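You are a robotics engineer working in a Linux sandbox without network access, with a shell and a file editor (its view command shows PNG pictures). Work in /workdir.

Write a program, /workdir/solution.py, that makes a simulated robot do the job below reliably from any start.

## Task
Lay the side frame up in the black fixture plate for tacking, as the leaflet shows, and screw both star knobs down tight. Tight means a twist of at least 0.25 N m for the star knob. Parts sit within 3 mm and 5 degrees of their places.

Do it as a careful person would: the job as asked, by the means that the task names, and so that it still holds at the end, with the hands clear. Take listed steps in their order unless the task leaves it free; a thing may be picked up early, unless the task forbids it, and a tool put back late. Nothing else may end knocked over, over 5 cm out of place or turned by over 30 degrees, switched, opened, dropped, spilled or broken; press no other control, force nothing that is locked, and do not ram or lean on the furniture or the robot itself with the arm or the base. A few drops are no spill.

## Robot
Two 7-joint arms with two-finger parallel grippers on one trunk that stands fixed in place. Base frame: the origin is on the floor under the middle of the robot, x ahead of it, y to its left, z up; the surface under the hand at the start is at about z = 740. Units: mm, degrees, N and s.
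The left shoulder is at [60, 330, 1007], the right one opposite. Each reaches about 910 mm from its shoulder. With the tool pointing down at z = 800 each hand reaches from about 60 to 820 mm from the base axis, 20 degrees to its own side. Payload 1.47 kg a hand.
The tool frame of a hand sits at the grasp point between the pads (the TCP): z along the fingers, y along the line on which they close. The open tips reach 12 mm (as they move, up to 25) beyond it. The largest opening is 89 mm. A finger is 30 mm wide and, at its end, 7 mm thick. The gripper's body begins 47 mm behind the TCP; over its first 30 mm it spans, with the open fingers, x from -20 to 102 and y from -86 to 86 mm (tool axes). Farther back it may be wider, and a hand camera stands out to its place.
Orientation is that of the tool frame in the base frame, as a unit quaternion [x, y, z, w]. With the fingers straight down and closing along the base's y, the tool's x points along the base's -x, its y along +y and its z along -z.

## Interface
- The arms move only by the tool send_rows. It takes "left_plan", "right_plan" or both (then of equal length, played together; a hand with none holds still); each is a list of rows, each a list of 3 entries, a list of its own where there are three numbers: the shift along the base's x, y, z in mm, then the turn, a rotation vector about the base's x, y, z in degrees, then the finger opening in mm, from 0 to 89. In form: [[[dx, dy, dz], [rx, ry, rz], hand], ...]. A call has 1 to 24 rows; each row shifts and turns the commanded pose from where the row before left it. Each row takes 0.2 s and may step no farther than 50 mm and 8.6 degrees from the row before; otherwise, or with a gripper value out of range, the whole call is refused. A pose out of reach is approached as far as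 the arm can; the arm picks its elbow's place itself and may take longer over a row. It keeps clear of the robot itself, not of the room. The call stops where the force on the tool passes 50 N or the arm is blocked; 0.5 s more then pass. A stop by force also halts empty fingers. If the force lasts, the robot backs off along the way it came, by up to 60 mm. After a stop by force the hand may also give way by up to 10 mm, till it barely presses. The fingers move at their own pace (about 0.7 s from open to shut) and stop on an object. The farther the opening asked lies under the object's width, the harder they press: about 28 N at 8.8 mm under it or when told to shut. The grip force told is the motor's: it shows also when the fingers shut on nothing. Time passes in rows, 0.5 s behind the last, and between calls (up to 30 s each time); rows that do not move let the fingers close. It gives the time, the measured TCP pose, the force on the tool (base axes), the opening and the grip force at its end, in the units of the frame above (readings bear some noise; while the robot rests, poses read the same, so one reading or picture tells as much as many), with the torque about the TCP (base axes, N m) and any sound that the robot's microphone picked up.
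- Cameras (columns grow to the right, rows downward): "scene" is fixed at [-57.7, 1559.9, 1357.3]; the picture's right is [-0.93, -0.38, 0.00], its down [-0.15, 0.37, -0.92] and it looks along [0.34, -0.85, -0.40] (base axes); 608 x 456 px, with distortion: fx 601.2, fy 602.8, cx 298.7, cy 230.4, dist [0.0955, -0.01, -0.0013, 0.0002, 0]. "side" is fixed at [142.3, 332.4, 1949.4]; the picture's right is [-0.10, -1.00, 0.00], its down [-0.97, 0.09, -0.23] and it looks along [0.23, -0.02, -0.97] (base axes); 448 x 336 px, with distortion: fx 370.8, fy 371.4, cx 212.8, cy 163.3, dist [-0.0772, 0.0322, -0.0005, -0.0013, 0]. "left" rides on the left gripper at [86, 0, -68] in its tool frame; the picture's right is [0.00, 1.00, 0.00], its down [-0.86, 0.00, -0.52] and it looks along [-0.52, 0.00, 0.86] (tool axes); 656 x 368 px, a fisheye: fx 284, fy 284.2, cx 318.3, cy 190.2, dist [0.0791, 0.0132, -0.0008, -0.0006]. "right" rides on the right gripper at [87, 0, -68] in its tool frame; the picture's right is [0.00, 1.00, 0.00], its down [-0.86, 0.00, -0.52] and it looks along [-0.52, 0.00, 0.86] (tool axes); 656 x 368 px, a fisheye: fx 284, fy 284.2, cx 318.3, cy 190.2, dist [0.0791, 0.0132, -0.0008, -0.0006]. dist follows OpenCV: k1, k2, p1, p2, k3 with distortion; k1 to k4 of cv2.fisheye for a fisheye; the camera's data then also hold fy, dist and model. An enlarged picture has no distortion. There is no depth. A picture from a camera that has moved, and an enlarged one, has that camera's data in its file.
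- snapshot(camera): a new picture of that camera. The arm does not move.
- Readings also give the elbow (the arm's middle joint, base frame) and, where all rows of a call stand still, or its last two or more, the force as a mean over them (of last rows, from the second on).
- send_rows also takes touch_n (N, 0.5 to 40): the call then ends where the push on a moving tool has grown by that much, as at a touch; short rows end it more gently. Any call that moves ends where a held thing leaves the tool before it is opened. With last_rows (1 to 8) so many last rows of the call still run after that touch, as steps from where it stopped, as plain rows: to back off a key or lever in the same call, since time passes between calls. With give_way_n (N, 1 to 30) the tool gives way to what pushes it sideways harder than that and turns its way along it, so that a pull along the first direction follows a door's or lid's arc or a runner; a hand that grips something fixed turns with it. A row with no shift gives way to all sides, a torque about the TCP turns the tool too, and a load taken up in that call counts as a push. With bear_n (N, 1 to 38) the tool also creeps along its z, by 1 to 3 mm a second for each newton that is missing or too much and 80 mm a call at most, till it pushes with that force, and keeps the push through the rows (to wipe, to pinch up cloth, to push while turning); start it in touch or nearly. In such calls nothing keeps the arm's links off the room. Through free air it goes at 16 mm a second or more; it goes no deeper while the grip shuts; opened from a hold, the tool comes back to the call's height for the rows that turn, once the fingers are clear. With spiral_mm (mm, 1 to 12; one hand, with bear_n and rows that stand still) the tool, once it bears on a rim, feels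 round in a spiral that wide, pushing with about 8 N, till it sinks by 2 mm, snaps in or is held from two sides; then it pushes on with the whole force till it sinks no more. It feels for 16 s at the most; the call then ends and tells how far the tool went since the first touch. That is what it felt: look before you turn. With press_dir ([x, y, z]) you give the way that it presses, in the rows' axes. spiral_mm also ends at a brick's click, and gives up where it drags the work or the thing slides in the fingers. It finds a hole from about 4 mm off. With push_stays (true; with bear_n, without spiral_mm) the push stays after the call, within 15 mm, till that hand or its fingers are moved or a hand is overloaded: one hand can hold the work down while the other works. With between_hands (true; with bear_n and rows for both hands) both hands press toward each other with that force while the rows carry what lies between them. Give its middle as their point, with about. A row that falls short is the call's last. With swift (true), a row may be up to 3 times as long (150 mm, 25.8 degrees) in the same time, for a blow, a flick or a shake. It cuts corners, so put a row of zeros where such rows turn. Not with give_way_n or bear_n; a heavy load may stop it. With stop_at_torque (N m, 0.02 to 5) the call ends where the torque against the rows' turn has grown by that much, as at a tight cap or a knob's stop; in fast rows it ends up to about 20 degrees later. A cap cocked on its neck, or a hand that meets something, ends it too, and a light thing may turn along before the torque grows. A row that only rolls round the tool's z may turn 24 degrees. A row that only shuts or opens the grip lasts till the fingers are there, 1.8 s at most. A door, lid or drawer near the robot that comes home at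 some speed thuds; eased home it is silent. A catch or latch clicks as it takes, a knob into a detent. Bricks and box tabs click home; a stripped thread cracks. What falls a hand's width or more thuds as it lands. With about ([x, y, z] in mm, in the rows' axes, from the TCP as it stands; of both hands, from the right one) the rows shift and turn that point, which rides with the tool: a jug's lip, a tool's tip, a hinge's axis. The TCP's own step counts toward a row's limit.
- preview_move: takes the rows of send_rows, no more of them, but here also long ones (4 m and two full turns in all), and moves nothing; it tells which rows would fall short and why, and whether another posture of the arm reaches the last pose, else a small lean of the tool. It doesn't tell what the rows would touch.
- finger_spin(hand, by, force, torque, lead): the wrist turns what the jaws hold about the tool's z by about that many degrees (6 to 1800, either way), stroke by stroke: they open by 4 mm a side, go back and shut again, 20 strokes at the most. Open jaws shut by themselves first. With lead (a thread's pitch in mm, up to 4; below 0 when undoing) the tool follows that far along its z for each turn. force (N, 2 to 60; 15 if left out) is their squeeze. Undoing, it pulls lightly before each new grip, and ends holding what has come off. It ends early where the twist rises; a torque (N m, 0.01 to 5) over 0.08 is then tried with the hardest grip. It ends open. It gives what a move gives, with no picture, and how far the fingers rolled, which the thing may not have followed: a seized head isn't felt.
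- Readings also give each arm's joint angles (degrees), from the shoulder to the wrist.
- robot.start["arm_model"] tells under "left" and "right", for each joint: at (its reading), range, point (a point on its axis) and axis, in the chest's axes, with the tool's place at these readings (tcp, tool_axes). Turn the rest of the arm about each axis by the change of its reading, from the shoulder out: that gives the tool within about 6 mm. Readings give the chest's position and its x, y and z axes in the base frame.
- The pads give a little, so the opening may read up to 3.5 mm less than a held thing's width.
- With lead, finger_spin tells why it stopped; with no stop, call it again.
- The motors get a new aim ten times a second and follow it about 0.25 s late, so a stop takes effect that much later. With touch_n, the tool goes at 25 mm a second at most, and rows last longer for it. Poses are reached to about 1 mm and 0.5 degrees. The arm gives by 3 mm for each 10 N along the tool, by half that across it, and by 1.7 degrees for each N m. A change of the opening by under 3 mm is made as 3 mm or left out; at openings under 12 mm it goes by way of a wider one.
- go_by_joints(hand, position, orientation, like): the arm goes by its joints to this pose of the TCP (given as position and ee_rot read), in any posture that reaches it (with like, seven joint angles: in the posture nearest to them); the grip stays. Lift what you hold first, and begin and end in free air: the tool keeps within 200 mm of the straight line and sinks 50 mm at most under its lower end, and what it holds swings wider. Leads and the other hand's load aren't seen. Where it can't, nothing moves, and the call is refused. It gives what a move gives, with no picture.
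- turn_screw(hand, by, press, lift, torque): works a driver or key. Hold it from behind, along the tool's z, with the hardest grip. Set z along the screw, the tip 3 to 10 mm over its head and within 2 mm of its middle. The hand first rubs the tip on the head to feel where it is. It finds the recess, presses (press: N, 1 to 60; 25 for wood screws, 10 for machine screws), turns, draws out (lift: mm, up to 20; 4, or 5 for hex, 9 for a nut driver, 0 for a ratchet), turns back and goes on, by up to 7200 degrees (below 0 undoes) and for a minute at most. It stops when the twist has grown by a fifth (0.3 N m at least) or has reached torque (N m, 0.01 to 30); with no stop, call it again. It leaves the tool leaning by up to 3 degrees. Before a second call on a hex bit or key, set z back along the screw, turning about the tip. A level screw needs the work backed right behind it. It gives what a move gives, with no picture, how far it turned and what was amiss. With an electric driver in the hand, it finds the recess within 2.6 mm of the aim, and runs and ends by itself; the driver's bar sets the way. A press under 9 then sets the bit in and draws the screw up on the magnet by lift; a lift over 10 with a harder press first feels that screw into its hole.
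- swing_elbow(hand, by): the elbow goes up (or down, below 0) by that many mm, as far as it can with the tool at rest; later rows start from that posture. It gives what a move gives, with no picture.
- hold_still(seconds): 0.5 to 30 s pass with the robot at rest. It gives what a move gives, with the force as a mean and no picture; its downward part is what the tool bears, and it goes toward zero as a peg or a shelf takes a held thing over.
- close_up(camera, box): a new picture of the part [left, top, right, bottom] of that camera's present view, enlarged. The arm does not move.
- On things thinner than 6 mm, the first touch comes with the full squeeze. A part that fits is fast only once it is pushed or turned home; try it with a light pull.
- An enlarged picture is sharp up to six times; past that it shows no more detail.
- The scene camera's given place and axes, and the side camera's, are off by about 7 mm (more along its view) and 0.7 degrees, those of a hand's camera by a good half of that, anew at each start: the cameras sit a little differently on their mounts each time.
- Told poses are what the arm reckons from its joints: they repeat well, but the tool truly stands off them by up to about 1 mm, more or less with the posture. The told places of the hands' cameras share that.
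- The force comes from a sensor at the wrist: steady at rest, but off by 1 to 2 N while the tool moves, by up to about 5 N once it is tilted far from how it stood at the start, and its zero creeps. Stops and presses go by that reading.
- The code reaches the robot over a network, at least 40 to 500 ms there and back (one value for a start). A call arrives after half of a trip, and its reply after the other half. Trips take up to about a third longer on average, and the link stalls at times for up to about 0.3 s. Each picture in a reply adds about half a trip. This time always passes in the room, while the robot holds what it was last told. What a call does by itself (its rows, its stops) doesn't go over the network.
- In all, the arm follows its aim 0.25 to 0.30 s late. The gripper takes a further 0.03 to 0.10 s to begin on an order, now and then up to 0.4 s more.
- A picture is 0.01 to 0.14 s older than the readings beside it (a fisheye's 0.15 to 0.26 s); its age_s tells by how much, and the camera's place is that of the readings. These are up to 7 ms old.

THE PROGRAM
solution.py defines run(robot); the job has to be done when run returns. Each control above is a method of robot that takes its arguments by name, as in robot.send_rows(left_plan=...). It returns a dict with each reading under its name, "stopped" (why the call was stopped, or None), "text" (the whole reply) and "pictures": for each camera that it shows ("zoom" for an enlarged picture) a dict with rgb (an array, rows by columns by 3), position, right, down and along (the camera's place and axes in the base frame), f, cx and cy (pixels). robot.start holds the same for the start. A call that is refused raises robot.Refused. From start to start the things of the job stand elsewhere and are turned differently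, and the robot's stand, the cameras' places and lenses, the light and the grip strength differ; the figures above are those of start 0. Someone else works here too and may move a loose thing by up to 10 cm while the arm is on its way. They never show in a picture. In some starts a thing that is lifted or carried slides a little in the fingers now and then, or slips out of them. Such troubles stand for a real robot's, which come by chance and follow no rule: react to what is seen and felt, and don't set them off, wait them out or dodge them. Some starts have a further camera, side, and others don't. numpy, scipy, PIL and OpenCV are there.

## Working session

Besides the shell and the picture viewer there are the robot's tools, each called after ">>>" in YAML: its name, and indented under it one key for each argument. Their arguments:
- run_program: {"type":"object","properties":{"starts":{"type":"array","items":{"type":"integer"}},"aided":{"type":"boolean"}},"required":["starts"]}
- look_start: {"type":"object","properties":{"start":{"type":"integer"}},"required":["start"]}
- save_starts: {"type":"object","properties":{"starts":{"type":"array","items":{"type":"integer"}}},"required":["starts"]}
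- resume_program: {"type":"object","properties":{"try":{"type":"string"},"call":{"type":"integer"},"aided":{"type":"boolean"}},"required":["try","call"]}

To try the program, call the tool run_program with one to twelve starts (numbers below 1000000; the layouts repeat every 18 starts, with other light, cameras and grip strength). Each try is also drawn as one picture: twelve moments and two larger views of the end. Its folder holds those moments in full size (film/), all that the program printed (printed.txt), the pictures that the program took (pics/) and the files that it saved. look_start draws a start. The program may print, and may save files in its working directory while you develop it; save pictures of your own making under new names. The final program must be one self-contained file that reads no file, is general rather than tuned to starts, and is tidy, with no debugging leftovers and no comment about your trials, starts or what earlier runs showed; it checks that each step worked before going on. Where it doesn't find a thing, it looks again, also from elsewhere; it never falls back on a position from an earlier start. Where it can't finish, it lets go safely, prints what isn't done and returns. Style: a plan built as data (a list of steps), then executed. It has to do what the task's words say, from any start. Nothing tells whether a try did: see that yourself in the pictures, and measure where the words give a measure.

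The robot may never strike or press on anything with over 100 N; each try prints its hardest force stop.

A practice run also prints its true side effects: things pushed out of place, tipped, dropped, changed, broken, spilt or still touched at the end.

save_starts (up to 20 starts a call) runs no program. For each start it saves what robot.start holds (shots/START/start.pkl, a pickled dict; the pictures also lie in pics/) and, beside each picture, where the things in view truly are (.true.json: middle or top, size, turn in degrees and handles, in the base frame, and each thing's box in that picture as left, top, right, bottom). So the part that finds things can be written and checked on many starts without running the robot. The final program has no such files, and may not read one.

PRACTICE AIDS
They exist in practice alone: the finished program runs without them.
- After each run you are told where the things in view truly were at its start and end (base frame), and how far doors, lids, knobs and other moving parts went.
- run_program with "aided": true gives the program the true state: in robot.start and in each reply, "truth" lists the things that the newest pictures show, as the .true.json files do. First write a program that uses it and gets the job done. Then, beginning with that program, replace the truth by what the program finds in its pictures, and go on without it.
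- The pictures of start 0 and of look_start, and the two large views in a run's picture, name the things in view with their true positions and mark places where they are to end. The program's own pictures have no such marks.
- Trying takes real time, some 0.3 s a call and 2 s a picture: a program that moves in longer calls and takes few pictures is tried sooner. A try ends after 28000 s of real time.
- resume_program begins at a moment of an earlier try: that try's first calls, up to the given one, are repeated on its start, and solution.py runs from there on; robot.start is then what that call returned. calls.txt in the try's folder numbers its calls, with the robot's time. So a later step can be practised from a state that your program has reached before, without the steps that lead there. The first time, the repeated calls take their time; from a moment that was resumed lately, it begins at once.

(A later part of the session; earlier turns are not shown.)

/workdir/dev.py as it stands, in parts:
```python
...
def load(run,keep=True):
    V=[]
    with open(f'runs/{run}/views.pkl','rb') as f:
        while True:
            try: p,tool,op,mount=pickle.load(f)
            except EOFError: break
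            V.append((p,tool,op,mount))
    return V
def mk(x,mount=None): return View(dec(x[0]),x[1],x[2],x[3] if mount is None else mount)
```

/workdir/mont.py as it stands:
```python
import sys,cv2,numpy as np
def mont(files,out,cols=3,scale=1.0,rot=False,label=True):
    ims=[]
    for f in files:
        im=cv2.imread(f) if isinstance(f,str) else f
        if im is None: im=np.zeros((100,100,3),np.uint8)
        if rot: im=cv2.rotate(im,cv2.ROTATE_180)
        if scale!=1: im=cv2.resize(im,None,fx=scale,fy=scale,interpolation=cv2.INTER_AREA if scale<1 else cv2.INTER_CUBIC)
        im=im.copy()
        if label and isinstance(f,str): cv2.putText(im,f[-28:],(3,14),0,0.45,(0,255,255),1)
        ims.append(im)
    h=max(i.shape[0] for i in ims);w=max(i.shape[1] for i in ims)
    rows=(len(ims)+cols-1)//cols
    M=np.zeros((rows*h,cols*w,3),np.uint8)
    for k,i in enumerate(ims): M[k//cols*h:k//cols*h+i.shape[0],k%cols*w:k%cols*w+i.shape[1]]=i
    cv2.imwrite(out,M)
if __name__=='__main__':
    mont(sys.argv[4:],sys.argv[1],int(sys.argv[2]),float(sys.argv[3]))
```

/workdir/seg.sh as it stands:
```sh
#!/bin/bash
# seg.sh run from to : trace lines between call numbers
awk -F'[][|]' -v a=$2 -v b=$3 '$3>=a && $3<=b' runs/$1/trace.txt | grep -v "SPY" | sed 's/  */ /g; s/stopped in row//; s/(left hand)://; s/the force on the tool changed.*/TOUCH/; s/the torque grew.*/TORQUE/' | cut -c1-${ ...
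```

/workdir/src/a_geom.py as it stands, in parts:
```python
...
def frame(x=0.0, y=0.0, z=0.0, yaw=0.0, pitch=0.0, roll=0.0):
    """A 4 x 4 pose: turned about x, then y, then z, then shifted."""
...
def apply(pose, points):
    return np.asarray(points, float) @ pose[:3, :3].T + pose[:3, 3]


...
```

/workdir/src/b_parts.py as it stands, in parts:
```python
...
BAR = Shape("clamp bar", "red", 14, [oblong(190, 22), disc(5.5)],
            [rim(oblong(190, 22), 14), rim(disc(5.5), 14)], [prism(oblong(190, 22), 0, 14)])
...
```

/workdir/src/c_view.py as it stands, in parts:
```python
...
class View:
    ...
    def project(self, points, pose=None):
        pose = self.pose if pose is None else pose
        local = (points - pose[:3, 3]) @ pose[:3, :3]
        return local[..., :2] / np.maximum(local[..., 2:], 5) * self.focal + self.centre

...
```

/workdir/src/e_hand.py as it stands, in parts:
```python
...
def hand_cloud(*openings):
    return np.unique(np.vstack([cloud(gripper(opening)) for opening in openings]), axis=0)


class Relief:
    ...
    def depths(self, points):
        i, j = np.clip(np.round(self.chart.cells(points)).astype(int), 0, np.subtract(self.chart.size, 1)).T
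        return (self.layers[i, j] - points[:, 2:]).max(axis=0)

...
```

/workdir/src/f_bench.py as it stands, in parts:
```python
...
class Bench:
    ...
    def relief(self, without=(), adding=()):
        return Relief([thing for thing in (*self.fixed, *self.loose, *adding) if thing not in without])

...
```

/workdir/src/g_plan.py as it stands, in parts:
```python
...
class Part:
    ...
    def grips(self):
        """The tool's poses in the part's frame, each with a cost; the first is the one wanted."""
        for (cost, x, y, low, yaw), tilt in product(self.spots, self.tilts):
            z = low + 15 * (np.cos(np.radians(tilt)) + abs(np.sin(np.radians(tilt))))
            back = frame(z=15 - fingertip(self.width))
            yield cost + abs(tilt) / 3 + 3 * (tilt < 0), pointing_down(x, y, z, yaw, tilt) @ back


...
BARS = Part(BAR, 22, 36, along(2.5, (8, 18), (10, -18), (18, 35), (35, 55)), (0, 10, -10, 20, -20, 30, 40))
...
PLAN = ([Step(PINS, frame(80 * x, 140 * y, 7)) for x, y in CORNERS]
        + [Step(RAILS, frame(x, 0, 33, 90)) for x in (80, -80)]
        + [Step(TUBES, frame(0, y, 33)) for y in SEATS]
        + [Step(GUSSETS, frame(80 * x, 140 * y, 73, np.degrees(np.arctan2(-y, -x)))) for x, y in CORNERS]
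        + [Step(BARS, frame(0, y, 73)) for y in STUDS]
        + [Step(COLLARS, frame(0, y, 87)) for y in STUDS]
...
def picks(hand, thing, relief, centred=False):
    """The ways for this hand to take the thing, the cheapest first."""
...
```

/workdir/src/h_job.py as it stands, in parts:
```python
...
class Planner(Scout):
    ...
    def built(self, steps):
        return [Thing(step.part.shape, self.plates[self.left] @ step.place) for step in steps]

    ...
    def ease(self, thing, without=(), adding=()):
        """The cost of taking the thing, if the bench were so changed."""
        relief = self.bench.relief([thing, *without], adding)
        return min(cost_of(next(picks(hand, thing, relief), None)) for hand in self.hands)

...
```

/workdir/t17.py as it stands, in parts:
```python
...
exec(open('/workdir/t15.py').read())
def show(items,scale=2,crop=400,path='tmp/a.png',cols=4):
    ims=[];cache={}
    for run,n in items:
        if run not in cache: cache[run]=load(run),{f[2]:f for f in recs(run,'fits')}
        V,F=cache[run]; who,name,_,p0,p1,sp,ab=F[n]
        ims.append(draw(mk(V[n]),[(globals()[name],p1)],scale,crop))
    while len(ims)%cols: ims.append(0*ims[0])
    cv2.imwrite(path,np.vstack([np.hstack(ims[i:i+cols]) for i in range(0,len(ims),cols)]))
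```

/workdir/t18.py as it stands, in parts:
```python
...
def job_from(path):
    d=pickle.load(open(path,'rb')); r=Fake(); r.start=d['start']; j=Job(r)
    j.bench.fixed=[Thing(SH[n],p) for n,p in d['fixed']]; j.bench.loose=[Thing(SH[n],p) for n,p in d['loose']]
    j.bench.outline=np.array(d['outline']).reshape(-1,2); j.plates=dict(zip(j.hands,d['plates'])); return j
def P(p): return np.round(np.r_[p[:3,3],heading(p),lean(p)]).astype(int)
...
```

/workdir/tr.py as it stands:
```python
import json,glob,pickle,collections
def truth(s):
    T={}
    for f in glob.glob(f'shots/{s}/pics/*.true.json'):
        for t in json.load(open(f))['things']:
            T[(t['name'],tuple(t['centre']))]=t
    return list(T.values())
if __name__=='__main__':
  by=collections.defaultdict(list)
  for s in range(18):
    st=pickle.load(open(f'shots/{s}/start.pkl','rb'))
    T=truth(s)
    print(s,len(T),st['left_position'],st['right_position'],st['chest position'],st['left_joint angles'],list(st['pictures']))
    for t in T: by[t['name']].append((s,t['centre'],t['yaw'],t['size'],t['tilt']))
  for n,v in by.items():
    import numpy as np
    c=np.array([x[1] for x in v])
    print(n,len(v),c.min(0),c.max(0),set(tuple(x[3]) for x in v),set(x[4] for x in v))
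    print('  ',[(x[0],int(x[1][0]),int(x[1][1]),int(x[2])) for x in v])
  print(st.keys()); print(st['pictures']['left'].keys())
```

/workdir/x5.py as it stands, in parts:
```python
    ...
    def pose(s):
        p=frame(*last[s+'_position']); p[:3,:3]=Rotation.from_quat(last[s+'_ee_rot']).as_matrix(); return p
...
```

```bash
cd /workdir && ./seg.sh 017_start2 80 100 200; echo; ./seg.sh 017_start1 28 42 200; echo; ./seg.sh 017_start5 318 332 200; ls runs/017_start2 runs/017_start2/film; sed -n 30,40p runs/017_start1/calls.txt | cut -c1-300
```

```text
[190|80] VIEW 19
[190|80] FIT refit PIN view 19 d [-2.03 0.45 0. 0. 0. 0. ] sup [0.83 1. ]
[190|80] MOVE pin left direct 0.0 pick [ 412.6 -220.2 802.8 120. 0. ] 21 put [533.8 110.3 809.8 150. 0. ] 21
[194|81] . l [ 412.2 -220.2 864.1 120.3 0.2] J [ 68 43 -17 73 13 65 -9] F [0.4, -0.2, 0.1] M 0.0 gap 88.7 
[194|82] VIEW 20
[194|82] FIT refit PIN view 20 d [ 0.41 -1.01 0. 0. 0. 0. ] sup [0.72 1. ]
[196|83] . l [ 412.5 -221.3 864. 119.7 0.2] J [ 68 43 -17 73 13 65 -10] F [0.4, -0.1, 0.4] M 0.01 gap 88.7 
[197|84] . l [ 412.6 -221.1 864. 119.7 0.2] J [ 68 43 -17 73 13 65 -10] F [0.2, -0.2, 0.3] M 0.01 gap 20.4 
[201|85] . l [ 413.1 -221.6 802.5 120. 0. ] J [ 68 48 -15 76 13 58 -10] F [0.6, -0.2, 0.5] M 0.0 gap 20.4 
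[202|86] . l [ 413.2 -221.6 802.7 120. 0. ] J [ 68 48 -15 76 13 58 -10] F [0.6, -0.1, 0.5] M 0.0 gap 10.0 
[205|87] . l [ 412.8 -221.2 902.1 120. 0. ] J [ 69 42 -18 70 12 70 -9] F [0.2, -0.2, -0.7] M 0.0 gap 10.0 
[208|88] . l [536.1 107.9 856.3 150. 1. ] J [ 54 20 -31 114 14 49 -15] F [-1.4, -2.4, 10.6] M 0.01 gap 11.6 
[208|88] SHORT [534.1 110.1 849.7 150. 0. ] 13 't: 208.5\nleft_position: [536.1, 107.9, 856.3]\nleft_ee_rot: [0.966, -0.259, 0.006, 0.006]\nleft_wrist_force: [-1.4, -2.4, 10.6]\nleft_moment: [-0.33, 0
[210|89] . l [537.6 111. 855. 150.2 0.4] J [ 54 21 -31 113 14 49 -15] F [0.1, -1.0, 18.3] M 0.05 gap 12.1 
[210|89] SHORT [534.1 110.1 849.7 150. 0. ] 2 't: 209.8\nleft_position: [537.6, 111.0, 855.0]\nleft_ee_rot: [0.966, -0.257, 0.003, 0.002]\nleft_wrist_force: [0.1, -1.0, 18.3]\nleft_moment: [-0.3, 0.17
[211|90] . l [533.1 108.1 851.1 149.7 0.2] J [ 54 21 -31 114 14 49 -15] F [-1.5, -2.2, 20.5] M -0.01 gap 12.8 
[212|91] . l [529.6 112.9 825. 150.2 1.5] J [ 53 23 -30 115 15 47 -15] F [-2.2, -1.2, 3.1] M -0.02 gap 9.5 
[212|91] SHORT [534.1 110.1 837.7 150. 0. ] 2 't: 212.4\nleft_position: [529.6, 112.9, 825.0]\nleft_ee_rot: [0.966, -0.257, -0.009, -0.009]\nleft_wrist_force: [-2.2, -1.2, 3.1]\nleft_moment: [-0.12, 0
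[214|92] . l [533.2 111.6 834.8 150.3 0.3] J [ 53 22 -30 114 15 47 -15] F [-2.0, -0.1, 0.0] M 0.0 gap 9.5 
[215|93] . l [535.4 110.5 837.8 150.2 0.4] J [ 53 22 -30 114 15 47 -15] F [0.4, -0.1, -0.6] M 0.01 gap 9.5 
[216|94] . l [534.2 109.7 837.7 149.7 0.2] J [ 53 22 -30 114 15 48 -16] F [0.4, 0.1, -0.5] M 0.0 gap 9.5 
[218|95] . l [534.5 109.4 836.1 149.7 0.1] J [ 55 23 -32 114 16 48 -17] F [0.0, -0.1, 0.5] M -0.01 gap 9.5  4  TOUCH
[218|96] VIEW 21
[218|96] FIT measure_slide PIN view 21 d [ 0. -0. -6.01 -0. -0. -0. ] sup [0.54 0.78]
[218|96] LOWER pin False off [-0.7 0.57 15.39 0.11 0.03 -0.29]
[224|97] . l [534.3 112.3 818. 149.9 1.3] J [ 52 24 -30 116 19 44 -19] F [0.2, -0.8, 0.4] M 0.01 gap 9.5  4  it sank and bears again, or is held from two sides; the comm
[225|98] . l [534.5 112.2 818. 149.9 1.2] J [ 52 24 -30 115 19 45 -19] F [-1.5, 0.2, 4.5] M 0.02 gap 9.5 
[225|98] LOWER pin True off [ 0.22 -0.61 -2.7 1.08 0.41 -0.14]
[227|99] . l [534.5 112.3 817.9 149.9 1.2] J [ 52 24 -30 115 19 45 -19] F [0.1, -0.2, 0.2] M 0.01 gap 20.7 
[229|100] . l [534.8 112.2 869.5 149.9 1.2] J [ 54 19 -32 113 14 51 -16] F [0.1, -0.4, 0.3] M 0.0 gap 20.7 

[55|28] VIEW 7
[59|29] . l [ 562.5 660.6 1086.8 -146.8 31. ] J [-43 2 10 108 0 40 0] F [-0.1, -0.1, 0.1] M 0.05 gap 88.8 
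[59|30] VIEW 8
[64|31] . l [ 300.6 639.1 1070.4 130.2 0.1] J [ -49 -17 -3 117 -1 80 -101] F [0.4, 0.0, 0.1] M 0.0 gap 88.8 
[69|32] . r [546.9 -43.1 939.3 -27. 0.2] J [ 158 -40 -110 94 -38 74 -98] F [0.3, -0.1, 0.0] M 0.01 gap 88.8 
[71|33] . r [471.2 101.4 914.2 -7.1 0.2] J [175 -65 -92 85 -65 90 -93] F [0.0, 0.1, 0.1] M 0.0 gap 88.8 
[71|33] SHORT [462.2 114.8 911.3 -5.3 0. ] 6 't: 71.4\nleft_position: [300.7, 639.1, 1070.5]\nleft_ee_rot: [0.907, -0.421, 0.0, -0.001]\nleft_wrist_force: [-0.1, 0.2, 0.4]\nleft_moment: [-0.02, -0.02,
[72|34] . r [471.2 101.2 914.3 -7.1 0.2] J [175 -65 -92 85 -65 90 -93] F [0.1, 0.0, -0.1] M 0.0 gap 88.8 
[72|34] SHORT [462.2 114.8 911.3 -5.3 0. ] 1 't: 72.3\nleft_position: [300.6, 639.1, 1070.4]\nleft_ee_rot: [0.907, -0.421, 0.0, -0.001]\nleft_wrist_force: [-0.1, 0.3, 0.3]\nleft_moment: [-0.03, -0.01,
[73|35] . r [470.6 101.9 914.2 -7.1 0.2] J [175 -67 -91 85 -67 91 -92] F [-0.2, -0.1, 0.0] M 0.0 gap 88.8 
[73|35] SHORT [462.2 114.8 911.3 -5.3 0. ] 1 't: 73.4\nleft_position: [300.6, 639.2, 1070.4]\nleft_ee_rot: [0.907, -0.421, 0.0, -0.001]\nleft_wrist_force: [-0.1, 0.2, 0.4]\nleft_moment: [-0.02, -0.02,
[73|35] TROUBLE the right hand does not reach
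[73|35] DRIVE the right hand does not reach goal [462.2 114.8 911.3 -5.3 0. ] n 29 [ 47.87 27.7 0. 88.88 0. 63.42 -126.88]
[74|36] . r [471.3 102.4 914.1 -8. 0.6] J [175 -68 -89 86 -69 92 -91] F [0.0, -0.2, 0.0] M 0.0 gap 88.8 
[74|36] SHORT [474.7 141.3 911.3 -45.3 0. ] 6 't: 74.4\nleft_position: [300.6, 639.2, 1070.4]\nleft_ee_rot: [0.907, -0.421, 0.0, -0.001]\nleft_wrist_force: [0.0, 0.1, 0.3]\nleft_moment: [-0.01, 0.0, 0
[75|37] . r [473. 102.1 913.8 -9.2 0.6] J [175 -68 -89 85 -69 92 -90] F [-0.1, 0.2, 0.0] M 0.0 gap 88.8 
[75|37] SHORT [474.7 141.3 911.3 -45.3 0. ] 6 't: 75.4\nleft_position: [300.5, 639.2, 1070.4]\nleft_ee_rot: [0.907, -0.421, 0.0, -0.001]\nleft_wrist_force: [0.0, 0.2, 0.1]\nleft_moment: [-0.03, 0.0, -
[76|38] . r [472.8 102. 915. -10.1 0.7] J [175 -68 -89 85 -68 92 -89] F [0.1, 0.0, 0.2] M 0.0 gap 88.8 
[76|38] SHORT [474.7 141.3 911.3 -45.3 0. ] 6 't: 76.4\nleft_position: [300.6, 639.2, 1070.4]\nleft_ee_rot: [0.907, -0.421, 0.0, -0.001]\nleft_wrist_force: [-0.1, 0.2, 0.3]\nleft_moment: [-0.02, -0.01
[76|38] TROUBLE the right hand does not reach
[76|38] DRIVE the right hand does not reach goal [474.7 141.3 911.3 -45.3 0. ] n 5 [ 48.64 33.71 0. 79.46 0. 66.82 -86.1 ]
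[82|39] . r [486.3 79. 912.6 166.7 0.3] J [ 174 -51 -106 88 -50 79 85] F [0.2, 0.2, -0.1] M 0.02 gap 88.8 
[86|40] . r [493.7 69.6 910.6 74.6 0.2] J [ 175 -45 -114 90 -42 74 173] F [0.0, 0.1, 0.2] M 0.0 gap 88.8 
[89|41] . r [493.1 69.6 910.3 74.6 0.2] J [ 43 26 -1 92 0 62 148] F [0.1, 0.2, 0.4] M 0.0 gap 88.8 
[90|42] . r [493.2 69.5 910.8 74.6 0.3] J [ 43 26 -1 92 0 62 148] F [0.1, -0.2, 0.2] M 0.0 gap 88.8 

[634|318] . r [ 718.1 -334.3 786.3 -177.2 11.9] J [ 1 41 -2 93 3 34 -6] F [0.4, 0.4, 0.9] M 0.01 gap 39.9 
[636|319] . r [ 717.6 -334.6 841. -177.2 11.7] J [ 1 36 -2 92 3 41 -5] F [0.0, 0.2, -0.7] M 0.01 gap 39.9 
[641|320] . r [ 531.6 148.8 881.2 -180. 11.9] J [ 47 38 1 79 -12 55 54] F [0.2, 0.2, -0.6] M 0.01 gap 39.9 
[642|321] . r [ 532.3 149.2 869.4 -180. 11.9] J [ 48 39 1 80 -12 53 54] F [0.2, 0.1, -0.6] M 0.01 gap 39.9 
[643|322] . r [531.3 148.7 870.3 179.5 12. ] J [ 48 39 1 80 -12 53 55] F [0.1, 0.3, -0.5] M 0.0 gap 39.9 
[648|323] . r [530.9 149.6 824.8 179.7 12. ] J [ 48 42 0 82 -12 48 56] F [-0.9, 1.9, 0.3] M 0.07 gap 39.9 
[649|324] . r [531.2 149.5 823.6 179.8 11.9] J [ 48 43 0 82 -12 48 56] F [-1.0, 3.0, -0.2] M 0.12 gap 39.9  2 (right hand): TOUCH
[650|325] . r [532.2 149.7 822.2 179.5 12.7] J [ 48 43 0 82 -13 47 56] F [-3.4, 0.7, 6.3] M 0.0 gap 39.9 
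[650|325] SHORT [531.2 149.5 817.3 179.8 11.9] 4 't: 650.4\nleft_position: [299.6, 640.5, 1069.8]\nleft_ee_rot: [0.906, -0.424, 0.003, 0.0]\nleft_wrist_force: [-0.1, -0.3, -0.3]\nleft_moment: [0.06, -
[652|326] . r [531.8 149.8 820.4 179.7 12.2] J [ 48 43 0 82 -12 47 56] F [-2.9, -0.1, 10.3] M 0.05 gap 39.9 
[652|326] LOWER cross tube True off [-0.34 -0.9 1.17 -0.26 0.17 -0.26]
[654|327] . r [531.9 149.7 820.3 179.7 12.2] J [ 48 43 0 82 -12 47 56] F [0.0, 0.2, 0.9] M 0.0 gap 51.2 
[656|328] . r [530.2 148.2 867.8 179.8 11.1] J [ 47 39 1 80 -11 54 54] F [0.2, 0.1, 0.7] M 0.0 gap 51.2 
[656|328] SHORT [531.9 149.7 876.2 179.7 12.2] 5 't: 655.9\nleft_position: [299.8, 640.5, 1069.8]\nleft_ee_rot: [0.906, -0.424, 0.003, 0.0]\nleft_wrist_force: [0.1, -0.3, -0.4]\nleft_moment: [0.06, 0.
[657|329] . r [532.5 149.4 875.6 179.7 12.3] J [ 48 39 1 80 -12 53 55] F [0.2, 0.3, 0.7] M 0.0 gap 51.2 
[658|330] . r [540.3 148.8 940.7 179.8 20.1] J [ 51 33 -2 81 -17 54 58] F [0.3, 0.2, 0.9] M -0.01 gap 51.2 
[660|331] . r [540.3 148.8 940.8 179.8 20.1] J [ 51 33 -2 81 -17 54 58] F [0.3, 0.1, 1.1] M 0.0 gap 88.8 
[660|332] VIEW 64
[660|332] FIT sight TUBE view 64 d [ 0.54 -0.5 0. 0. 0. -0.38] sup [0.92 1. ]
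[660|332] STEP cross tube (0, -140)
runs/017_start2:
bench.pkl
calls.txt
film
film.png
fits.pkl
pics
printed.txt
solution.py
trace.txt
views.pkl

runs/017_start2/film:
00_0s.png
01_55s.png
02_148s.png
03_240s.png
04_382s.png
05_584s.png
06_899s.png
07_1108s.png
08_1367s.png
09_1685s.png
10_2189s.png
11_2684s.png
30 69.4 s send_rows
31 71.4 s send_rows
32 72.3 s send_rows
33 73.4 s send_rows
34 74.4 s send_rows
35 75.4 s send_rows
36 76.4 s send_rows
37 82.2 s send_rows
38 85.6 s send_rows
39 89.2 s go_by_joints
40 90.2 s send_rows
```

```bash
cd /workdir && cat t15.py | head -30; cat t17.py; cat dev.py; cat > tv.py <<'E'
import sys, pickle, cv2, numpy as np
run=sys.argv[1]; nums=[int(a) for a in sys.argv[2:]]
f=open(f'runs/{run}/views.pkl','rb'); vs=[]
try:
    while True: vs.append(pickle.load(f))
except EOFError: pass
ims=[]
for n in nums:
    im=cv2.imdecode(vs[n][0]['rgb'],1)[:,:,::-1].copy()
    s=640/im.shape[1] if len(nums)<=4 else 426/im.shape[1]
    im=cv2.resize(im,None,fx=s,fy=s,interpolation=cv2.INTER_AREA)
    cv2.putText(im,str(n),(5,20),0,0.7,(0,255,255),2); ims.append(im)
c=2 if len(nums)<=4 else 3
while len(ims)%c: ims.append(np.zeros_like(ims[0]))
cv2.imwrite('tmp/a.png',np.vstack([np.hstack(ims[i:i+c]) for i in range(0,len(ims),c)]))
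E
python3 tv.py 017_start2 73 74 75 76 99 100
```

```text
exec(open('dev.py').read())
def recs(run,name):
    F=[]
    with open(f'runs/{run}/{name}.pkl','rb') as f:
        while True:
            try: F.append(pickle.load(f))
            except EOFError: break
    return F
if __name__=='__main__':
  S={s.name:s for s in (PIN,RAIL,TUBE,GUSSET,BAR,COLLAR,KNOB)}
  for run in sys.argv[1:]:
    print(run)
    for tag,name,n,pose,held,tr in recs(run,'loads'):
        if isinstance(tr,dict): tr=tr.get('things',tr)
        sh=S[name]; P=pose@held
        mid=apply(P,[28.28,0,11] if sh is GUSSET else (sh.corners.min(0)+sh.corners.max(0))/2)
        if not tr: print(tag,name,n,None); continue
        t=min(tr,key=lambda t:np.linalg.norm(np.array(t['centre'])-mid))
        d=pose[:3,:3].T@(np.array(t['centre'])-mid)
        if np.linalg.norm(d)<30: print(tag,name[:6],n,np.round(d,1),'tilt',t['tilt'],'dyaw',round(wrap(t['yaw']-heading(P)-(45 if sh is GUSSET else 0),90),1) if sh.period>60 else '',end=' | ' if tag=='grasp' else '\n')
__name__='x'
exec(open('/workdir/t15.py').read())
def show(items,scale=2,crop=400,path='tmp/a.png',cols=4):
    ims=[];cache={}
    for run,n in items:
        if run not in cache: cache[run]=load(run),{f[2]:f for f in recs(run,'fits')}
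        V,F=cache[run]; who,name,_,p0,p1,sp,ab=F[n]
        ims.append(draw(mk(V[n]),[(globals()[name],p1)],scale,crop))
    while len(ims)%cols: ims.append(0*ims[0])
    cv2.imwrite(path,np.vstack([np.hstack(ims[i:i+cols]) for i in range(0,len(ims),cols)]))
import pickle,glob,sys,time
for f in sorted(glob.glob('/workdir/src/[a-y]_*.py')): exec(compile(open(f).read(),f,'exec'))
from mont import mont
from tr import truth
np.set_printoptions(precision=2,suppress=True,linewidth=160)
def dec(p):
    p=dict(p)
    if p['rgb'].ndim<3: p['rgb']=cv2.imdecode(p['rgb'],1)
    return p
def draw(v,items,scale=1,crop=None):
    im=cv2.resize(v.rgb.astype(np.uint8)[:,:,::-1],None,fx=scale,fy=scale,interpolation=cv2.INTER_CUBIC)
    for sh,pose in items:
        e=moved(pose,sh.edges if hasattr(sh,'edges') else sh); px,_,shown=v.trace(e); q,_,found=v.match(e,3)
        ok=found&(np.linalg.norm(q-px,axis=1)<1.2)
        for u,s,o in zip(px,shown,ok):
            if s: cv2.circle(im,tuple(int(round(x)) for x in ((u+.5)*scale-.5)*8),7,(255,0,255) if o else (0,255,255),-1,cv2.LINE_AA,3)
    if crop:
        c=v.project(apply(items[0][1],[0,0,getattr(items[0][0],'level',0)]))*scale
        im=cv2.getRectSubPix(im,(crop,crop),tuple(map(float,c)))
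    return im
def xyy(p): return np.array([p[0,3],p[1,3],p[2,3],heading(p)])
def load(run,keep=True):
    V=[]
    with open(f'runs/{run}/views.pkl','rb') as f:
        while True:
            try: p,tool,op,mount=pickle.load(f)
            except EOFError: break
            V.append((p,tool,op,mount))
    return V
def mk(x,mount=None): return View(dec(x[0]),x[1],x[2],x[3] if mount is None else mount)
```

View /workdir/tmp/a.png

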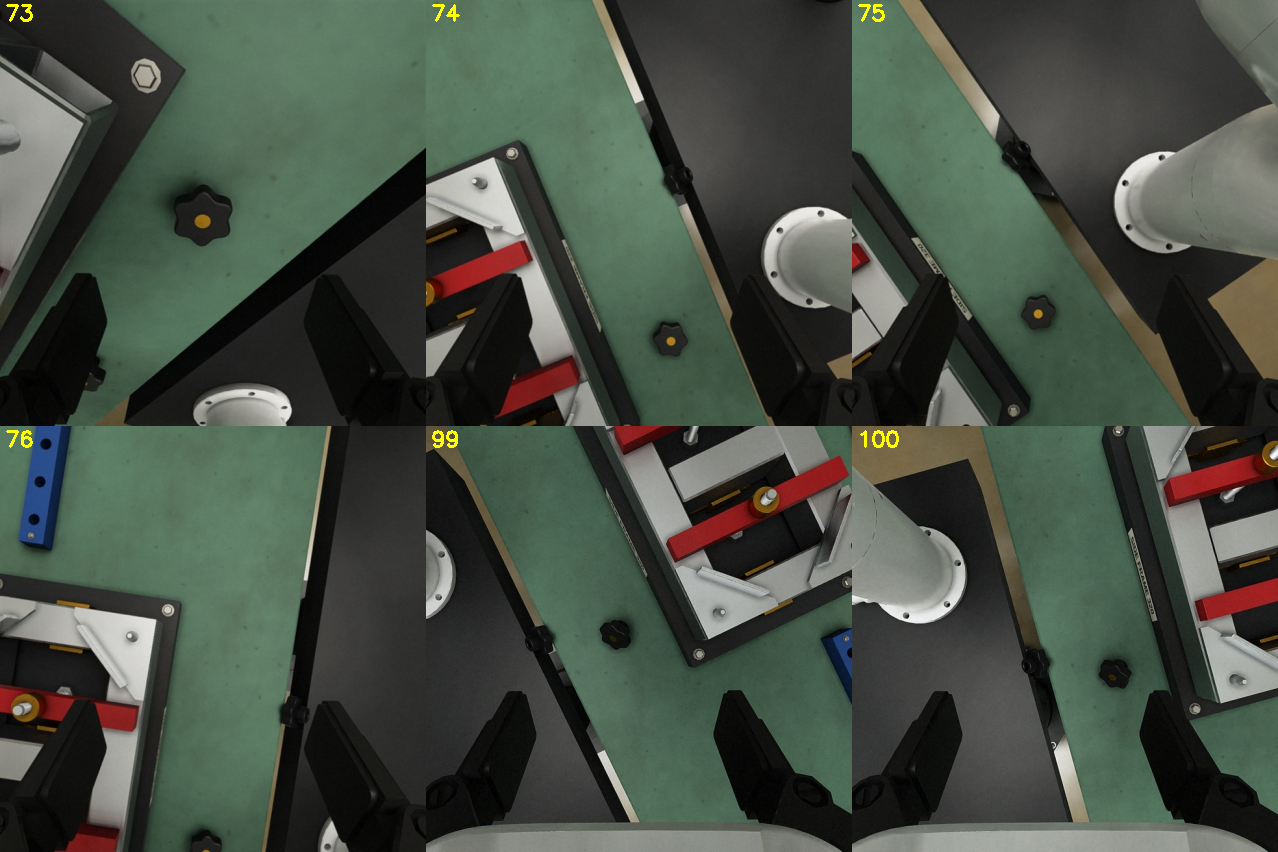

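```bash
cd /workdir && cat t18.py; grep -E "MOVE|STEP" runs/017_start3/trace.txt | cut -c1-160; for s in 1 2 3 4 5 7; do head -2 runs/017_start$s/trace.txt | cut -c1-120; done; ./seg.sh 017_start5 254 275 170
```

```text
# offline planner: plays the plan on a surveyed bench with ideal moves, checks routes
exec(open('/workdir/dev.py').read())
SH={s.name:s for s in list(globals().values()) if isinstance(s,Shape)}
class Fake:
    class Refused(Exception): pass
def job_from(path):
    d=pickle.load(open(path,'rb')); r=Fake(); r.start=d['start']; j=Job(r)
    j.bench.fixed=[Thing(SH[n],p) for n,p in d['fixed']]; j.bench.loose=[Thing(SH[n],p) for n,p in d['loose']]
    j.bench.outline=np.array(d['outline']).reshape(-1,2); j.plates=dict(zip(j.hands,d['plates'])); return j
def P(p): return np.round(np.r_[p[:3,3],heading(p),lean(p)]).astype(int)
def send(h,poses,**o):
    for a,b in zip([h.pose]+poses,poses):
        assert np.linalg.norm(a[:3,3]-b[:3,3])<50 and np.linalg.norm(turn_of(b@inverse(a)))<8.6
    h.pose=poses[-1]; q=h.chain.solve(h.pose); h.gap=h.opening if not h.part else h.gap
    h.joints=q if q is not None else np.r_[h.joints[:6],h.chain.roll_for(h.pose)]; h.joints[2]=0
    return ''
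Hand.send=send
Hand.look=lambda h:(h.set_fingers(89) if not h.part else None)
def shut(h,part): h.gap=part.width; h.opening=0
Hand.shut_on=shut; Hand.screw_down=lambda h,f:None
Hand.lower=lambda h,seat:(setattr(h,'pose',h.holding_at(seat)),True)[1]
Scout.refit=lambda *a:None; Bench.strike_off=lambda *a:False
def sight(j,hand,shape,seat):
    hand.look_at(apply(seat,[0,0,shape.level]),190+0.55*shape.radius,j.bench.relief(),heading(hand.pose),20); return seat
Scout.sight=sight
_pick=Job.pick
def pick(j,m):
    if m.cost>15 or not m.step or m.hand is j.right: print('  ',m.thing.shape.name,m.hand.side,'direct' if m.step else 'ASIDE',round(m.cost,1),P(m.thing.pose@m.reach),m.opening,P(m.seat@m.grip))
    _pick(j,m)
Job.pick=pick
def play(j,steps=PLAN):
    t=time.time()
    j.left.pose=pointing_down(300,640,1070,130); j.left.send([j.left.pose])
    j.right.pose=pointing_down(450,-200,1050,180); j.right.send([j.right.pose])
    try:
        for s in steps: j.carry_out(s)
        j.stand_clear()
    except Trouble as e: print('FAILED',e)
    print('  time',round(time.time()-t))
if __name__=='__main__':
    for run_ in sys.argv[1:]:
        print(run_); play(job_from(f'runs/{run_}/bench.pkl'))
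[93|44] STEP pin (80, 140)
[118|49] MOVE collar left ASIDE 19.6 pick [417.  376.  767.4 180.    0. ] 36 put [668.  500.  767.4 180.    0. ] 36
[157|67] MOVE pin left direct 0.1 pick [509.2 -72.  802.8 135.    0. ] 21 put [635.4 388.9 809.8 179.8   0. ] 21
[191|84] STEP pin (80, -140)
[197|86] MOVE pin left direct 5.1 pick [699.5  37.4 805.9 150.   15. ] 21 put [632.4 110.2 812.9 149.8  15. ] 21
[227|104] STEP pin (-80, 140)
[233|106] MOVE pin left direct 9.3 pick [ 620.2 -219.5  807.   135.    27. ] 21 put [ 472.3  386.2  814.  -135.2   27. ] 21
[273|127] STEP pin (-80, -140)
[282|131] MOVE pin left direct 12.9 pick [ 760.7 -117.2  806.8  150.    38. ] 21 put [468.6 109.4 813.8 179.8  38. ] 21
[318|152] STEP rail (80, 0)
[329|156] MOVE rail left direct 0.6 pick [ 540.2  730.2  782.  -170.5    0. ] 51 put [635.  248.9 815.   89.8   0. ] 51
[369|177] STEP rail (-80, 0)
[377|181] MOVE rail left direct 0.6 pick [505.3 608.9 782.  179.9   0. ] 51 put [475.  249.4 815.   89.8   0. ] 51
[415|201] STEP cross tube (0, 140)
[425|205] MOVE cross tube left direct 5.9 pick [ 367.2  -16.4  784.  -179.9    0. ] 51 put [555.4 389.1 817.  179.8   0. ] 51
[462|225] STEP cross tube (0, 0)
[470|229] MOVE cross tube left direct 8.3 pick [ 502.  -141.1  784.  -178.1    0. ] 51 put [591.  249.  817.  179.8   0. ] 51
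[508|250] STEP cross tube (0, -140)
[515|254] MOVE cross tube left direct 0.7 pick [413.9 -80.9 784.  179.9   0. ] 51 put [554.6 109.1 817.  179.8   0. ] 51
[548|273] STEP gusset (80, 140)
[553|275] MOVE gusset left direct 5.8 pick [ 385.   535.   772.4 -138.5   10. ] 15 put [614.  365.2 845.4 -45.2  10. ] 15
[587|294] STEP gusset (80, -140)
[596|298] MOVE gusset left direct 2.0 pick [ 358.5  244.9  770.1 -179.7    0. ] 15 put [ 612.1  131.5  843.1 -135.2    0. ] 15
[633|320] STEP gusset (-80, 140)
[643|324] MOVE gusset left direct 6.2 pick [623.  503.9 770.1 109.5   0. ] 15 put [497.9 366.8 843.1  44.8   0. ] 15
[673|341] STEP gusset (-80, -140)
[682|344] MOVE gusset left direct 5.6 pick [ 488.9  491.4  770.1 -131.3    0. ] 15 put [497.3 131.9 843.1 134.8   0. ] 15
[716|362] STEP clamp bar (0, 62)
[720|364] MOVE clamp bar left direct 5.9 pick [571.2 -80.8 767.6  89.9   0. ] 33 put [555.2 311.1 840.6 179.8   0. ] 33
[754|381] STEP clamp bar (0, -62)
[0|1]     . l [ 377.6  103.1 1066.5   -0.     0. ] J [  51  -18  -13  118   -4   79 -141] F [0.0, 0.0, 0.0] M 0.0 gap 88
[0|2]     . r [ 423.5 -187.1 1041.2   -0.     0. ] J [  83  -29  -49  121  -22   80 -138] F [0.0, 0.0, 0.0] M 0.0 gap 88
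[0|1]     . l [ 357.8  159.5 1126.    -0.     0.2] J [  61  -27  -22  114  -10   91 -140] F [0.0, 0.0, 0.0] M 0.0 gap 88
[0|2]     . r [ 342.5 -190.3 1115.3   -0.     0.1] J [  64  -35  -25  120  -14   92 -138] F [0.0, 0.0, 0.0] M 0.0 gap 88
[0|1]     . l [ 388.7  249.9 1102.3   -0.1    0.2] J [  77  -41  -41  118  -26   94 -139] F [0.0, 0.0, 0.0] M 0.0 gap 88
[0|2]     . r [ 386.7  -62.6 1129.8   -0.     0.2] J [  37  -10    2  101    0   89 -141] F [0.0, 0.0, 0.0] M 0.0 gap 88
[0|1]     . l [ 364.8  142.6 1094.5   -0.     0. ] J [  61  -26  -23  118  -10   86 -139] F [0.0, 0.0, 0.0] M 0.0 gap 88
[0|2]     . r [ 366.2 -138.7 1117.8   -0.     0.1] J [  60  -24  -21  114   -8   89 -139] F [0.0, 0.0, 0.0] M 0.0 gap 88
[0|1]     . l [ 459.8   49.4 1003.6    0.1    0.2] J [  28    2    7  108    0   70 -145] F [0.0, 0.0, 0.0] M 0.0 gap 88
[0|2]     . r [ 426.  -318.8 1055.8   -0.     0. ] J [  61  -35  -45  123  -24   84 -156] F [0.0, 0.0, 0.0] M 0.0 gap 88
[0|1]     . l [ 439.5  144.1 1067.9   -0.     0. ] J [  82  -17  -48  112  -13   80 -143] F [0.0, 0.0, 0.0] M 0.0 gap 88
[0|2]     . r [ 406.4 -220.7 1073.2    0.1    0.1] J [  78  -35  -44  120  -24   87 -139] F [0.0, 0.0, 0.0] M 0.0 gap 88
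[516|254] . l [491.6 599.5 782.5 177.4 0.2] J [-33 23 1 120 -1 37 -34] F [0.5, 0.2, -0.5] M 0.09 gap 39.9 
[517|255] . l [491.3 599.9 837.4 177.4 0.1] J [-33 17 1 118 0 45 -34] F [-0.4, -0.5, -4.3] M 0.02 gap 39.9 
[519|256] TROUBLE the rail slipped out of the fingers
[519|256] . l [504.7 569.9 906.5 171.7 0.2] J [-31 10 2 115 0 55 -36] F [-0.5, -0.5, -0.4] M 0.0 gap 27.5  6  the held thing left the tool; the commanded pose is now the 
[519|256] DRIVE the rail slipped out of the fingers goal [474.2 150.6 895.5 90.2 0. ] n 22 [ 23.42 1.66 0. 127.46 -0. 50.88 -66.41]
[521|257] . l [ 470.2 551.2 967.4 -151.7 30.8] J [-34 -17 6 148 5 19 -4] F [-0.6, -0.3, -0.8] M -0.01 gap 27.5 
[523|258] . l [ 470.3 551.1 967.2 -151.7 30.8] J [-34 -17 6 148 5 19 -4] F [-0.7, -0.2, -0.7] M -0.02 gap 88.4 
[523|259] VIEW 55
[523|259] FIND rail 740.0 [(488.0, 602.0, -6.0)] [0.95, 0.38]
[532|260] . l [526.2 598. 965.1 -5.7 31.2] J [-34 41 19 60 -25 109 156] F [-0.1, -0.4, -0.4] M 0.01 gap 88.4 
[534|261] . l [526.3 598.1 964.7 -5.7 31.2] J [-22 40 -2 61 -14 107 150] F [-0.2, -0.3, -0.5] M 0.01 gap 88.4 
[534|262] . l [526.2 598. 964.8 -5.7 31.2] J [-22 40 -2 61 -14 107 150] F [-0.2, -0.3, -0.7] M 0.02 gap 88.4 
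[534|263] VIEW 56
[534|263] FIT refit RAIL view 56 d [1.79 0.18 0. 0. 0. 0. ] sup [0.86 1. ]
[534|263] MOVE rail left direct 1.6 pick [489.4 601.5 782. -5.6 0. ] 51 put [474.2 151.1 815. -89.8 0. ] 51
[537|264] . l [489.6 601.6 837.2 -5.7 0.3] J [-31 17 -1 118 0 45 142] F [-0.1, -0.6, -0.6] M 0.02 gap 88.4 
[537|265] VIEW 57
[537|265] FIT refit RAIL view 57 d [-0.51 -0.12 -0. 0. 0. -0.04] sup [0.82 0.63]
[538|266] . l [488.6 600.8 837.3 -5.7 0.3] J [-32 17 -1 118 1 45 141] F [-0.4, -0.3, -0.5] M 0.01 gap 88.4 
[539|267] . l [488.6 600.8 837.4 -5.7 0.3] J [-32 17 -1 118 1 45 141] F [-0.5, -0.2, -0.5] M 0.01 gap 50.4 
[543|268] . l [488.7 601.7 781.1 -5.7 0.2] J [-31 23 -1 120 1 37 142] F [-0.3, 0.0, -0.4] M 0.02 gap 50.4 
[544|269] . l [488.7 601.3 781.3 -5.8 0.2] J [-31 23 -1 120 1 37 142] F [0.1, 0.0, -0.5] M 0.07 gap 39.9 
[545|270] . l [488.4 601.1 836.3 -5.7 0.2] J [-30 17 -2 118 1 45 142] F [-0.6, -0.2, -4.1] M 0.01 gap 39.9 
[550|271] . l [474.3 151.4 894. -89.5 0.3] J [ 0 2 23 128 -1 51 115] F [-0.3, -0.3, -4.0] M 0.01 gap 39.9 
[552|272] . l [473.9 152. 882.1 -90. 0.2] J [ 0 3 23 129 -1 48 114] F [-0.6, -0.3, -4.0] M 0.02 gap 39.9 
[552|273] . l [474.6 150.9 882.5 -90.1 0.2] J [ 0 3 23 129 -2 48 114] F [0.0, -0.3, -4.0] M 0.02 gap 39.9 
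[553|274] . l [474.5 151.1 882. -90.2 0.6] J [ 0 4 23 128 -2 49 114] F [-0.4, -0.4, -4.4] M 0.02 gap 39.9 
[558|275] . l [474.1 151.3 834.7 -90. 0.5] J [ -5 9 28 131 -6 42 118] F [0.2, -0.6, -4.2] M 0.03 gap 39.9 
```

View /workdir/runs/017_start3/film.png

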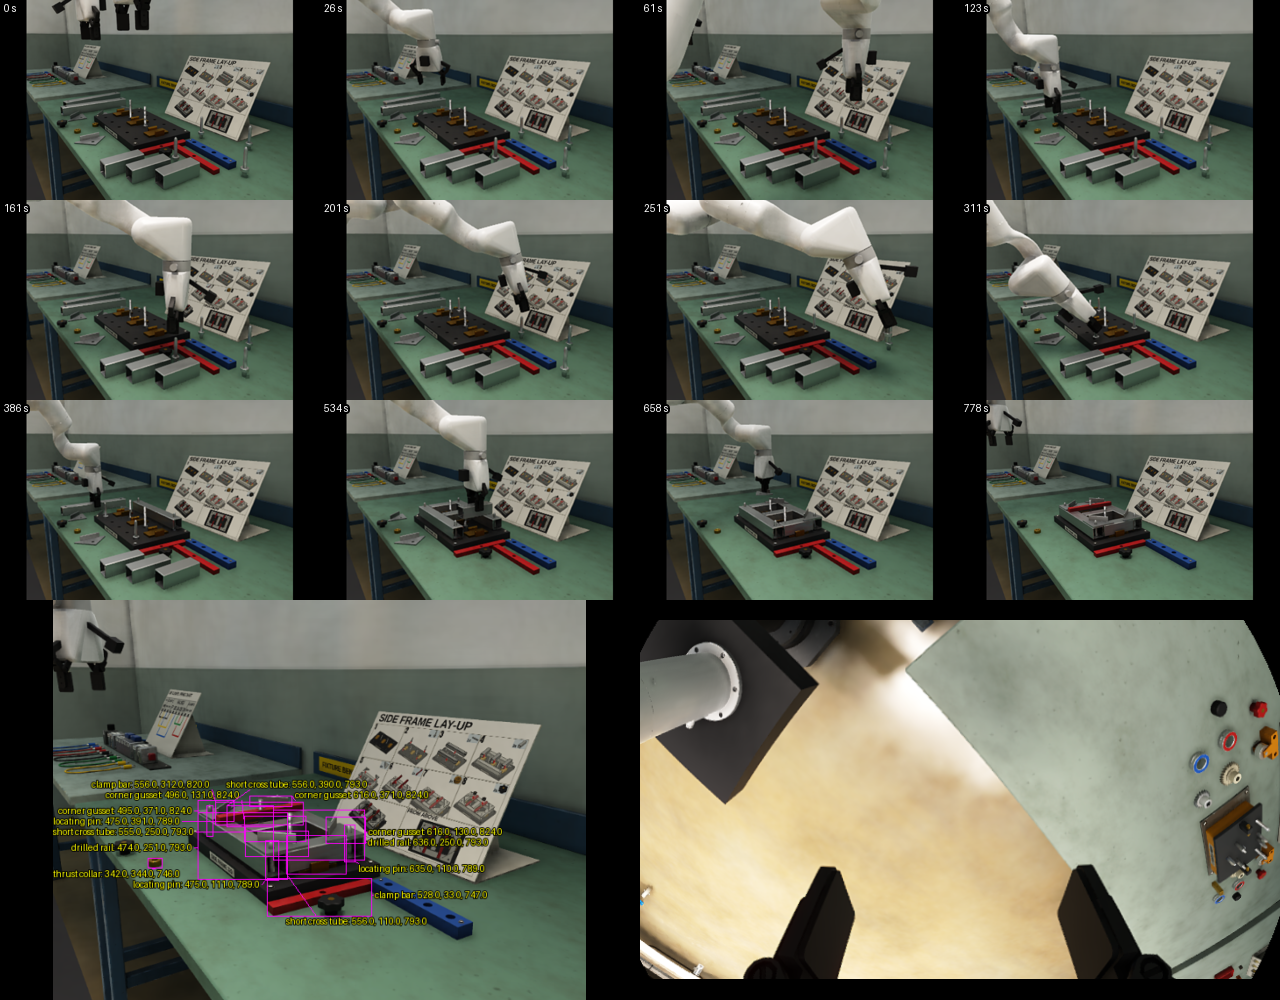

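```bash
cd /workdir && cat > t19.py <<'E'
__name__='x'
exec(open('/workdir/t18.py').read())
j=job_from('runs/017_start3/bench.pkl')
for t in j.bench.loose+j.bench.fixed: print(t.shape.name,P(t.pose))
print(j.bench.outline.min(0),j.bench.outline.max(0))
bar=[t for t in j.bench.loose if t.shape is BAR and t.pose[1,3]>0][0]
print('now',j.ease(bar), 'alone',j.ease(bar,j.bench.loose))
earlier=list(takewhile(lambda o:o.part.shape is not BAR,PLAN))
print('later alone',j.ease(bar,j.bench.loose,j.built(earlier)))
for h in j.hands:
  for m in islice(picks(h,bar,j.bench.relief(j.bench.loose)),4): print(h.side,m.cost,P(bar.pose@m.reach),m.opening)
r=j.bench.relief(j.bench.loose,j.built(earlier))
for c,g in BARS.grips():
  for turn in (0,180):
    tool=bar.pose@frame(yaw=turn)@g
    d=r.depths(apply(tool,hand_cloud(22,28)))
    if d[0]<8: print(c,P(tool),d)
E
python3 t19.py
```

```text
rail [505 609 740   0   0]
rail [540 730 740  10   0]
cross tube [ 467 -143  740    2    0]
cross tube [368 -16 740   0   0]
cross tube [415 -81 740   0   0]
gusset [593 493 740  20   0]
gusset [358 214 740  90   0]
gusset [513 472 740 139   0]
gusset [407 514 740 132   0]
clamp bar [572 -81 740 -90   0]
clamp bar [527  32 740  -2   0]
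collar [342 344 740   0   0]
collar [423 375 740   0   0]
star knob [512 -16 740 -19   0]
star knob [309 445 740  10   0]
pin [510 -72 740   0   0]
pin [703  36 740   0   0]
pin [ 625 -223  740    0    0]
pin [ 767 -120  740    0    0]
arm's column [ 60 330 740   0   0]
arm's column [  60 -330  740    0    0]
fixture plate [555 249 740   0   0]
leaflet [774 153 740   3   0]
pin rack [630 -79 740 -90   0]
[ 284. -456.] [1080.  948.]
now inf alone 80.43001918945771
later alone inf
left 80.52562278410622 [582  29 768  -2   0] 28
left 83.8772945981495 [584  29 770  -2  10] 28
left 86.83803974486275 [581  29 770  -2  10] 28
left 90.14814449319297 [579  29 771  -2  20] 28
right 80.43001918945771 [582  29 768  -2   0] 28
right 83.78632195706885 [584  29 770  -2  10] 28
right 86.73764975201885 [581  29 770  -2  10] 28
right 87.13964866847842 [586  29 771  -2  20] 28
```

```bash
cd /workdir && cat > t20.py <<'E'
exec(open('/workdir/dev.py').read())
V=load('017_start2'); print(len(V), mk(V[99]).rgb.shape, mk(V[99]).focal)
ims=[]
for n in [99,100,101,103,104,105,106,107,108,109,110,111,112,113,114,115,116,117,118,119,120]:
    v=mk(V[n]); p=np.array([283,128,752.]); c=v.project(p); s=v.focal/np.linalg.norm(p-v.pose[:3,3])
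    if not(20<c[0]<v.rgb.shape[1]-20 and 20<c[1]<v.rgb.shape[0]-20): continue
    w=int(90*s); im=cv2.getRectSubPix(v.rgb,(w,w),tuple(map(float,c)))
    im=(255*(im/255)**0.55).astype(np.uint8)
    im=cv2.resize(im,(300,300),interpolation=cv2.INTER_CUBIC)[:,:,::-1].copy(); cv2.putText(im,str(n),(5,20),0,0.7,(0,255,255),2); ims.append(im)
ims=ims[:8]
while len(ims)%4: ims.append(0*ims[0])
cv2.imwrite('tmp/a.png',np.vstack([np.hstack(ims[i:i+4]) for i in range(0,len(ims),4)]))
E
python3 t20.py; grep -B12 -A12 "no longer" runs/017_start4/trace.txt | cut -c1-150
```

```text
322 (656, 656, 3) 393.7
[318|158] VIEW 30
[318|158] FIT sight RAIL view 30 d [ 0.8  -0.26  0.    0.    0.   -0.15] sup [0.7 1. ]
[318|158] STEP rail (-80, 0)
[326|159]     . l [ 529.   726.6  966.3 -174.3   31.1] J [-26  14 -20 109  40  39 -66] F [0.2, 0.3, 0.8] M -0.02 gap 88.3 
[328|160]     . l [ 529.1  726.6  966.1 -174.2   31. ] J [-44  13  -1 110  33  36 -62] F [0.2, 0.3, 0.8] M -0.03 gap 88.3 
[328|161]     . l [ 529.1  726.6  966.1 -174.3   31. ] J [-44  13  -1 110  33  36 -62] F [0.1, 0.4, 0.8] M -0.04 gap 88.3 
[328|162] VIEW 31
[328|162] FIT refit RAIL view 31 d [-0.16  0.54  0.    0.    0.    0.1 ] sup [0.78 1.  ]
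[328|162] MOVE rail left direct 0.6 pick [ 567.4  730.7  782.  -174.2    0. ] 51 put [524.9 250.9 815.   89.9   0. ] 51
[331|163]     . l [ 566.9  730.6  837.  -174.3    0.3] J [-32  42  -9  78   7  60 -37] F [0.4, 0.5, 0.5] M -0.01 gap 88.3 
[331|164] VIEW 32
[331|164] FIT refit RAIL view 32 d [-4.06  2.16  0.    0.    0.   -1.51] sup [0.09 0.65]
[331|164] TROUBLE the rail is no longer where it was
[334|165]     . l [ 537.7  707.3  967.2 -141.7   30.8] J [-22  10 -16 118   7  22  -5] F [0.4, 0.3, 0.3] M 0.0 gap 88.3 
[335|166]     . l [ 538.   707.1  966.8 -141.7   30.8] J [-38   9   0 118   1  22   0] F [0.5, 0.2, 0.6] M 0.01 gap 88.3 
[336|167]     . l [ 537.8  707.3  966.7 -141.7   30.8] J [-38   9   0 118   1  22  -1] F [0.5, 0.2, 0.6] M 0.01 gap 88.3 
[336|168] VIEW 33
[336|168] FIND rail 740.0 [(662.0, 714.0, 6.0)] [0.92, 0.09]
[342|169]     . l [ 622.8  710.7  967.3 -173.9   31. ] J [-49  24  14  96  18  35 -44] F [0.2, 0.3, 0.6] M -0.02 gap 88.3 
[342|170] VIEW 34
[342|170] FIT refit RAIL view 34 d [0.14 0.08 0.   0.   0.   0.05] sup [0.81 1.  ]
[342|170] MOVE rail left direct 4.7 pick [ 659.9  714.1  784.6 -174.2   12. ] 51 put [524.9 252.8 817.6  89.9  12. ] 51
[344|171]     . l [ 659.9  714.   838.4 -174.6   12.1] J [-37  48   4  70   3  51 -31] F [0.1, 0.2, 0.4] M -0.02 gap 88.3 
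[344|172] VIEW 35
[344|172] FIT refit RAIL view 35 d [ 0.   -0.03  0.    0.    0.   -0.05] sup [0.82 0.33]
```

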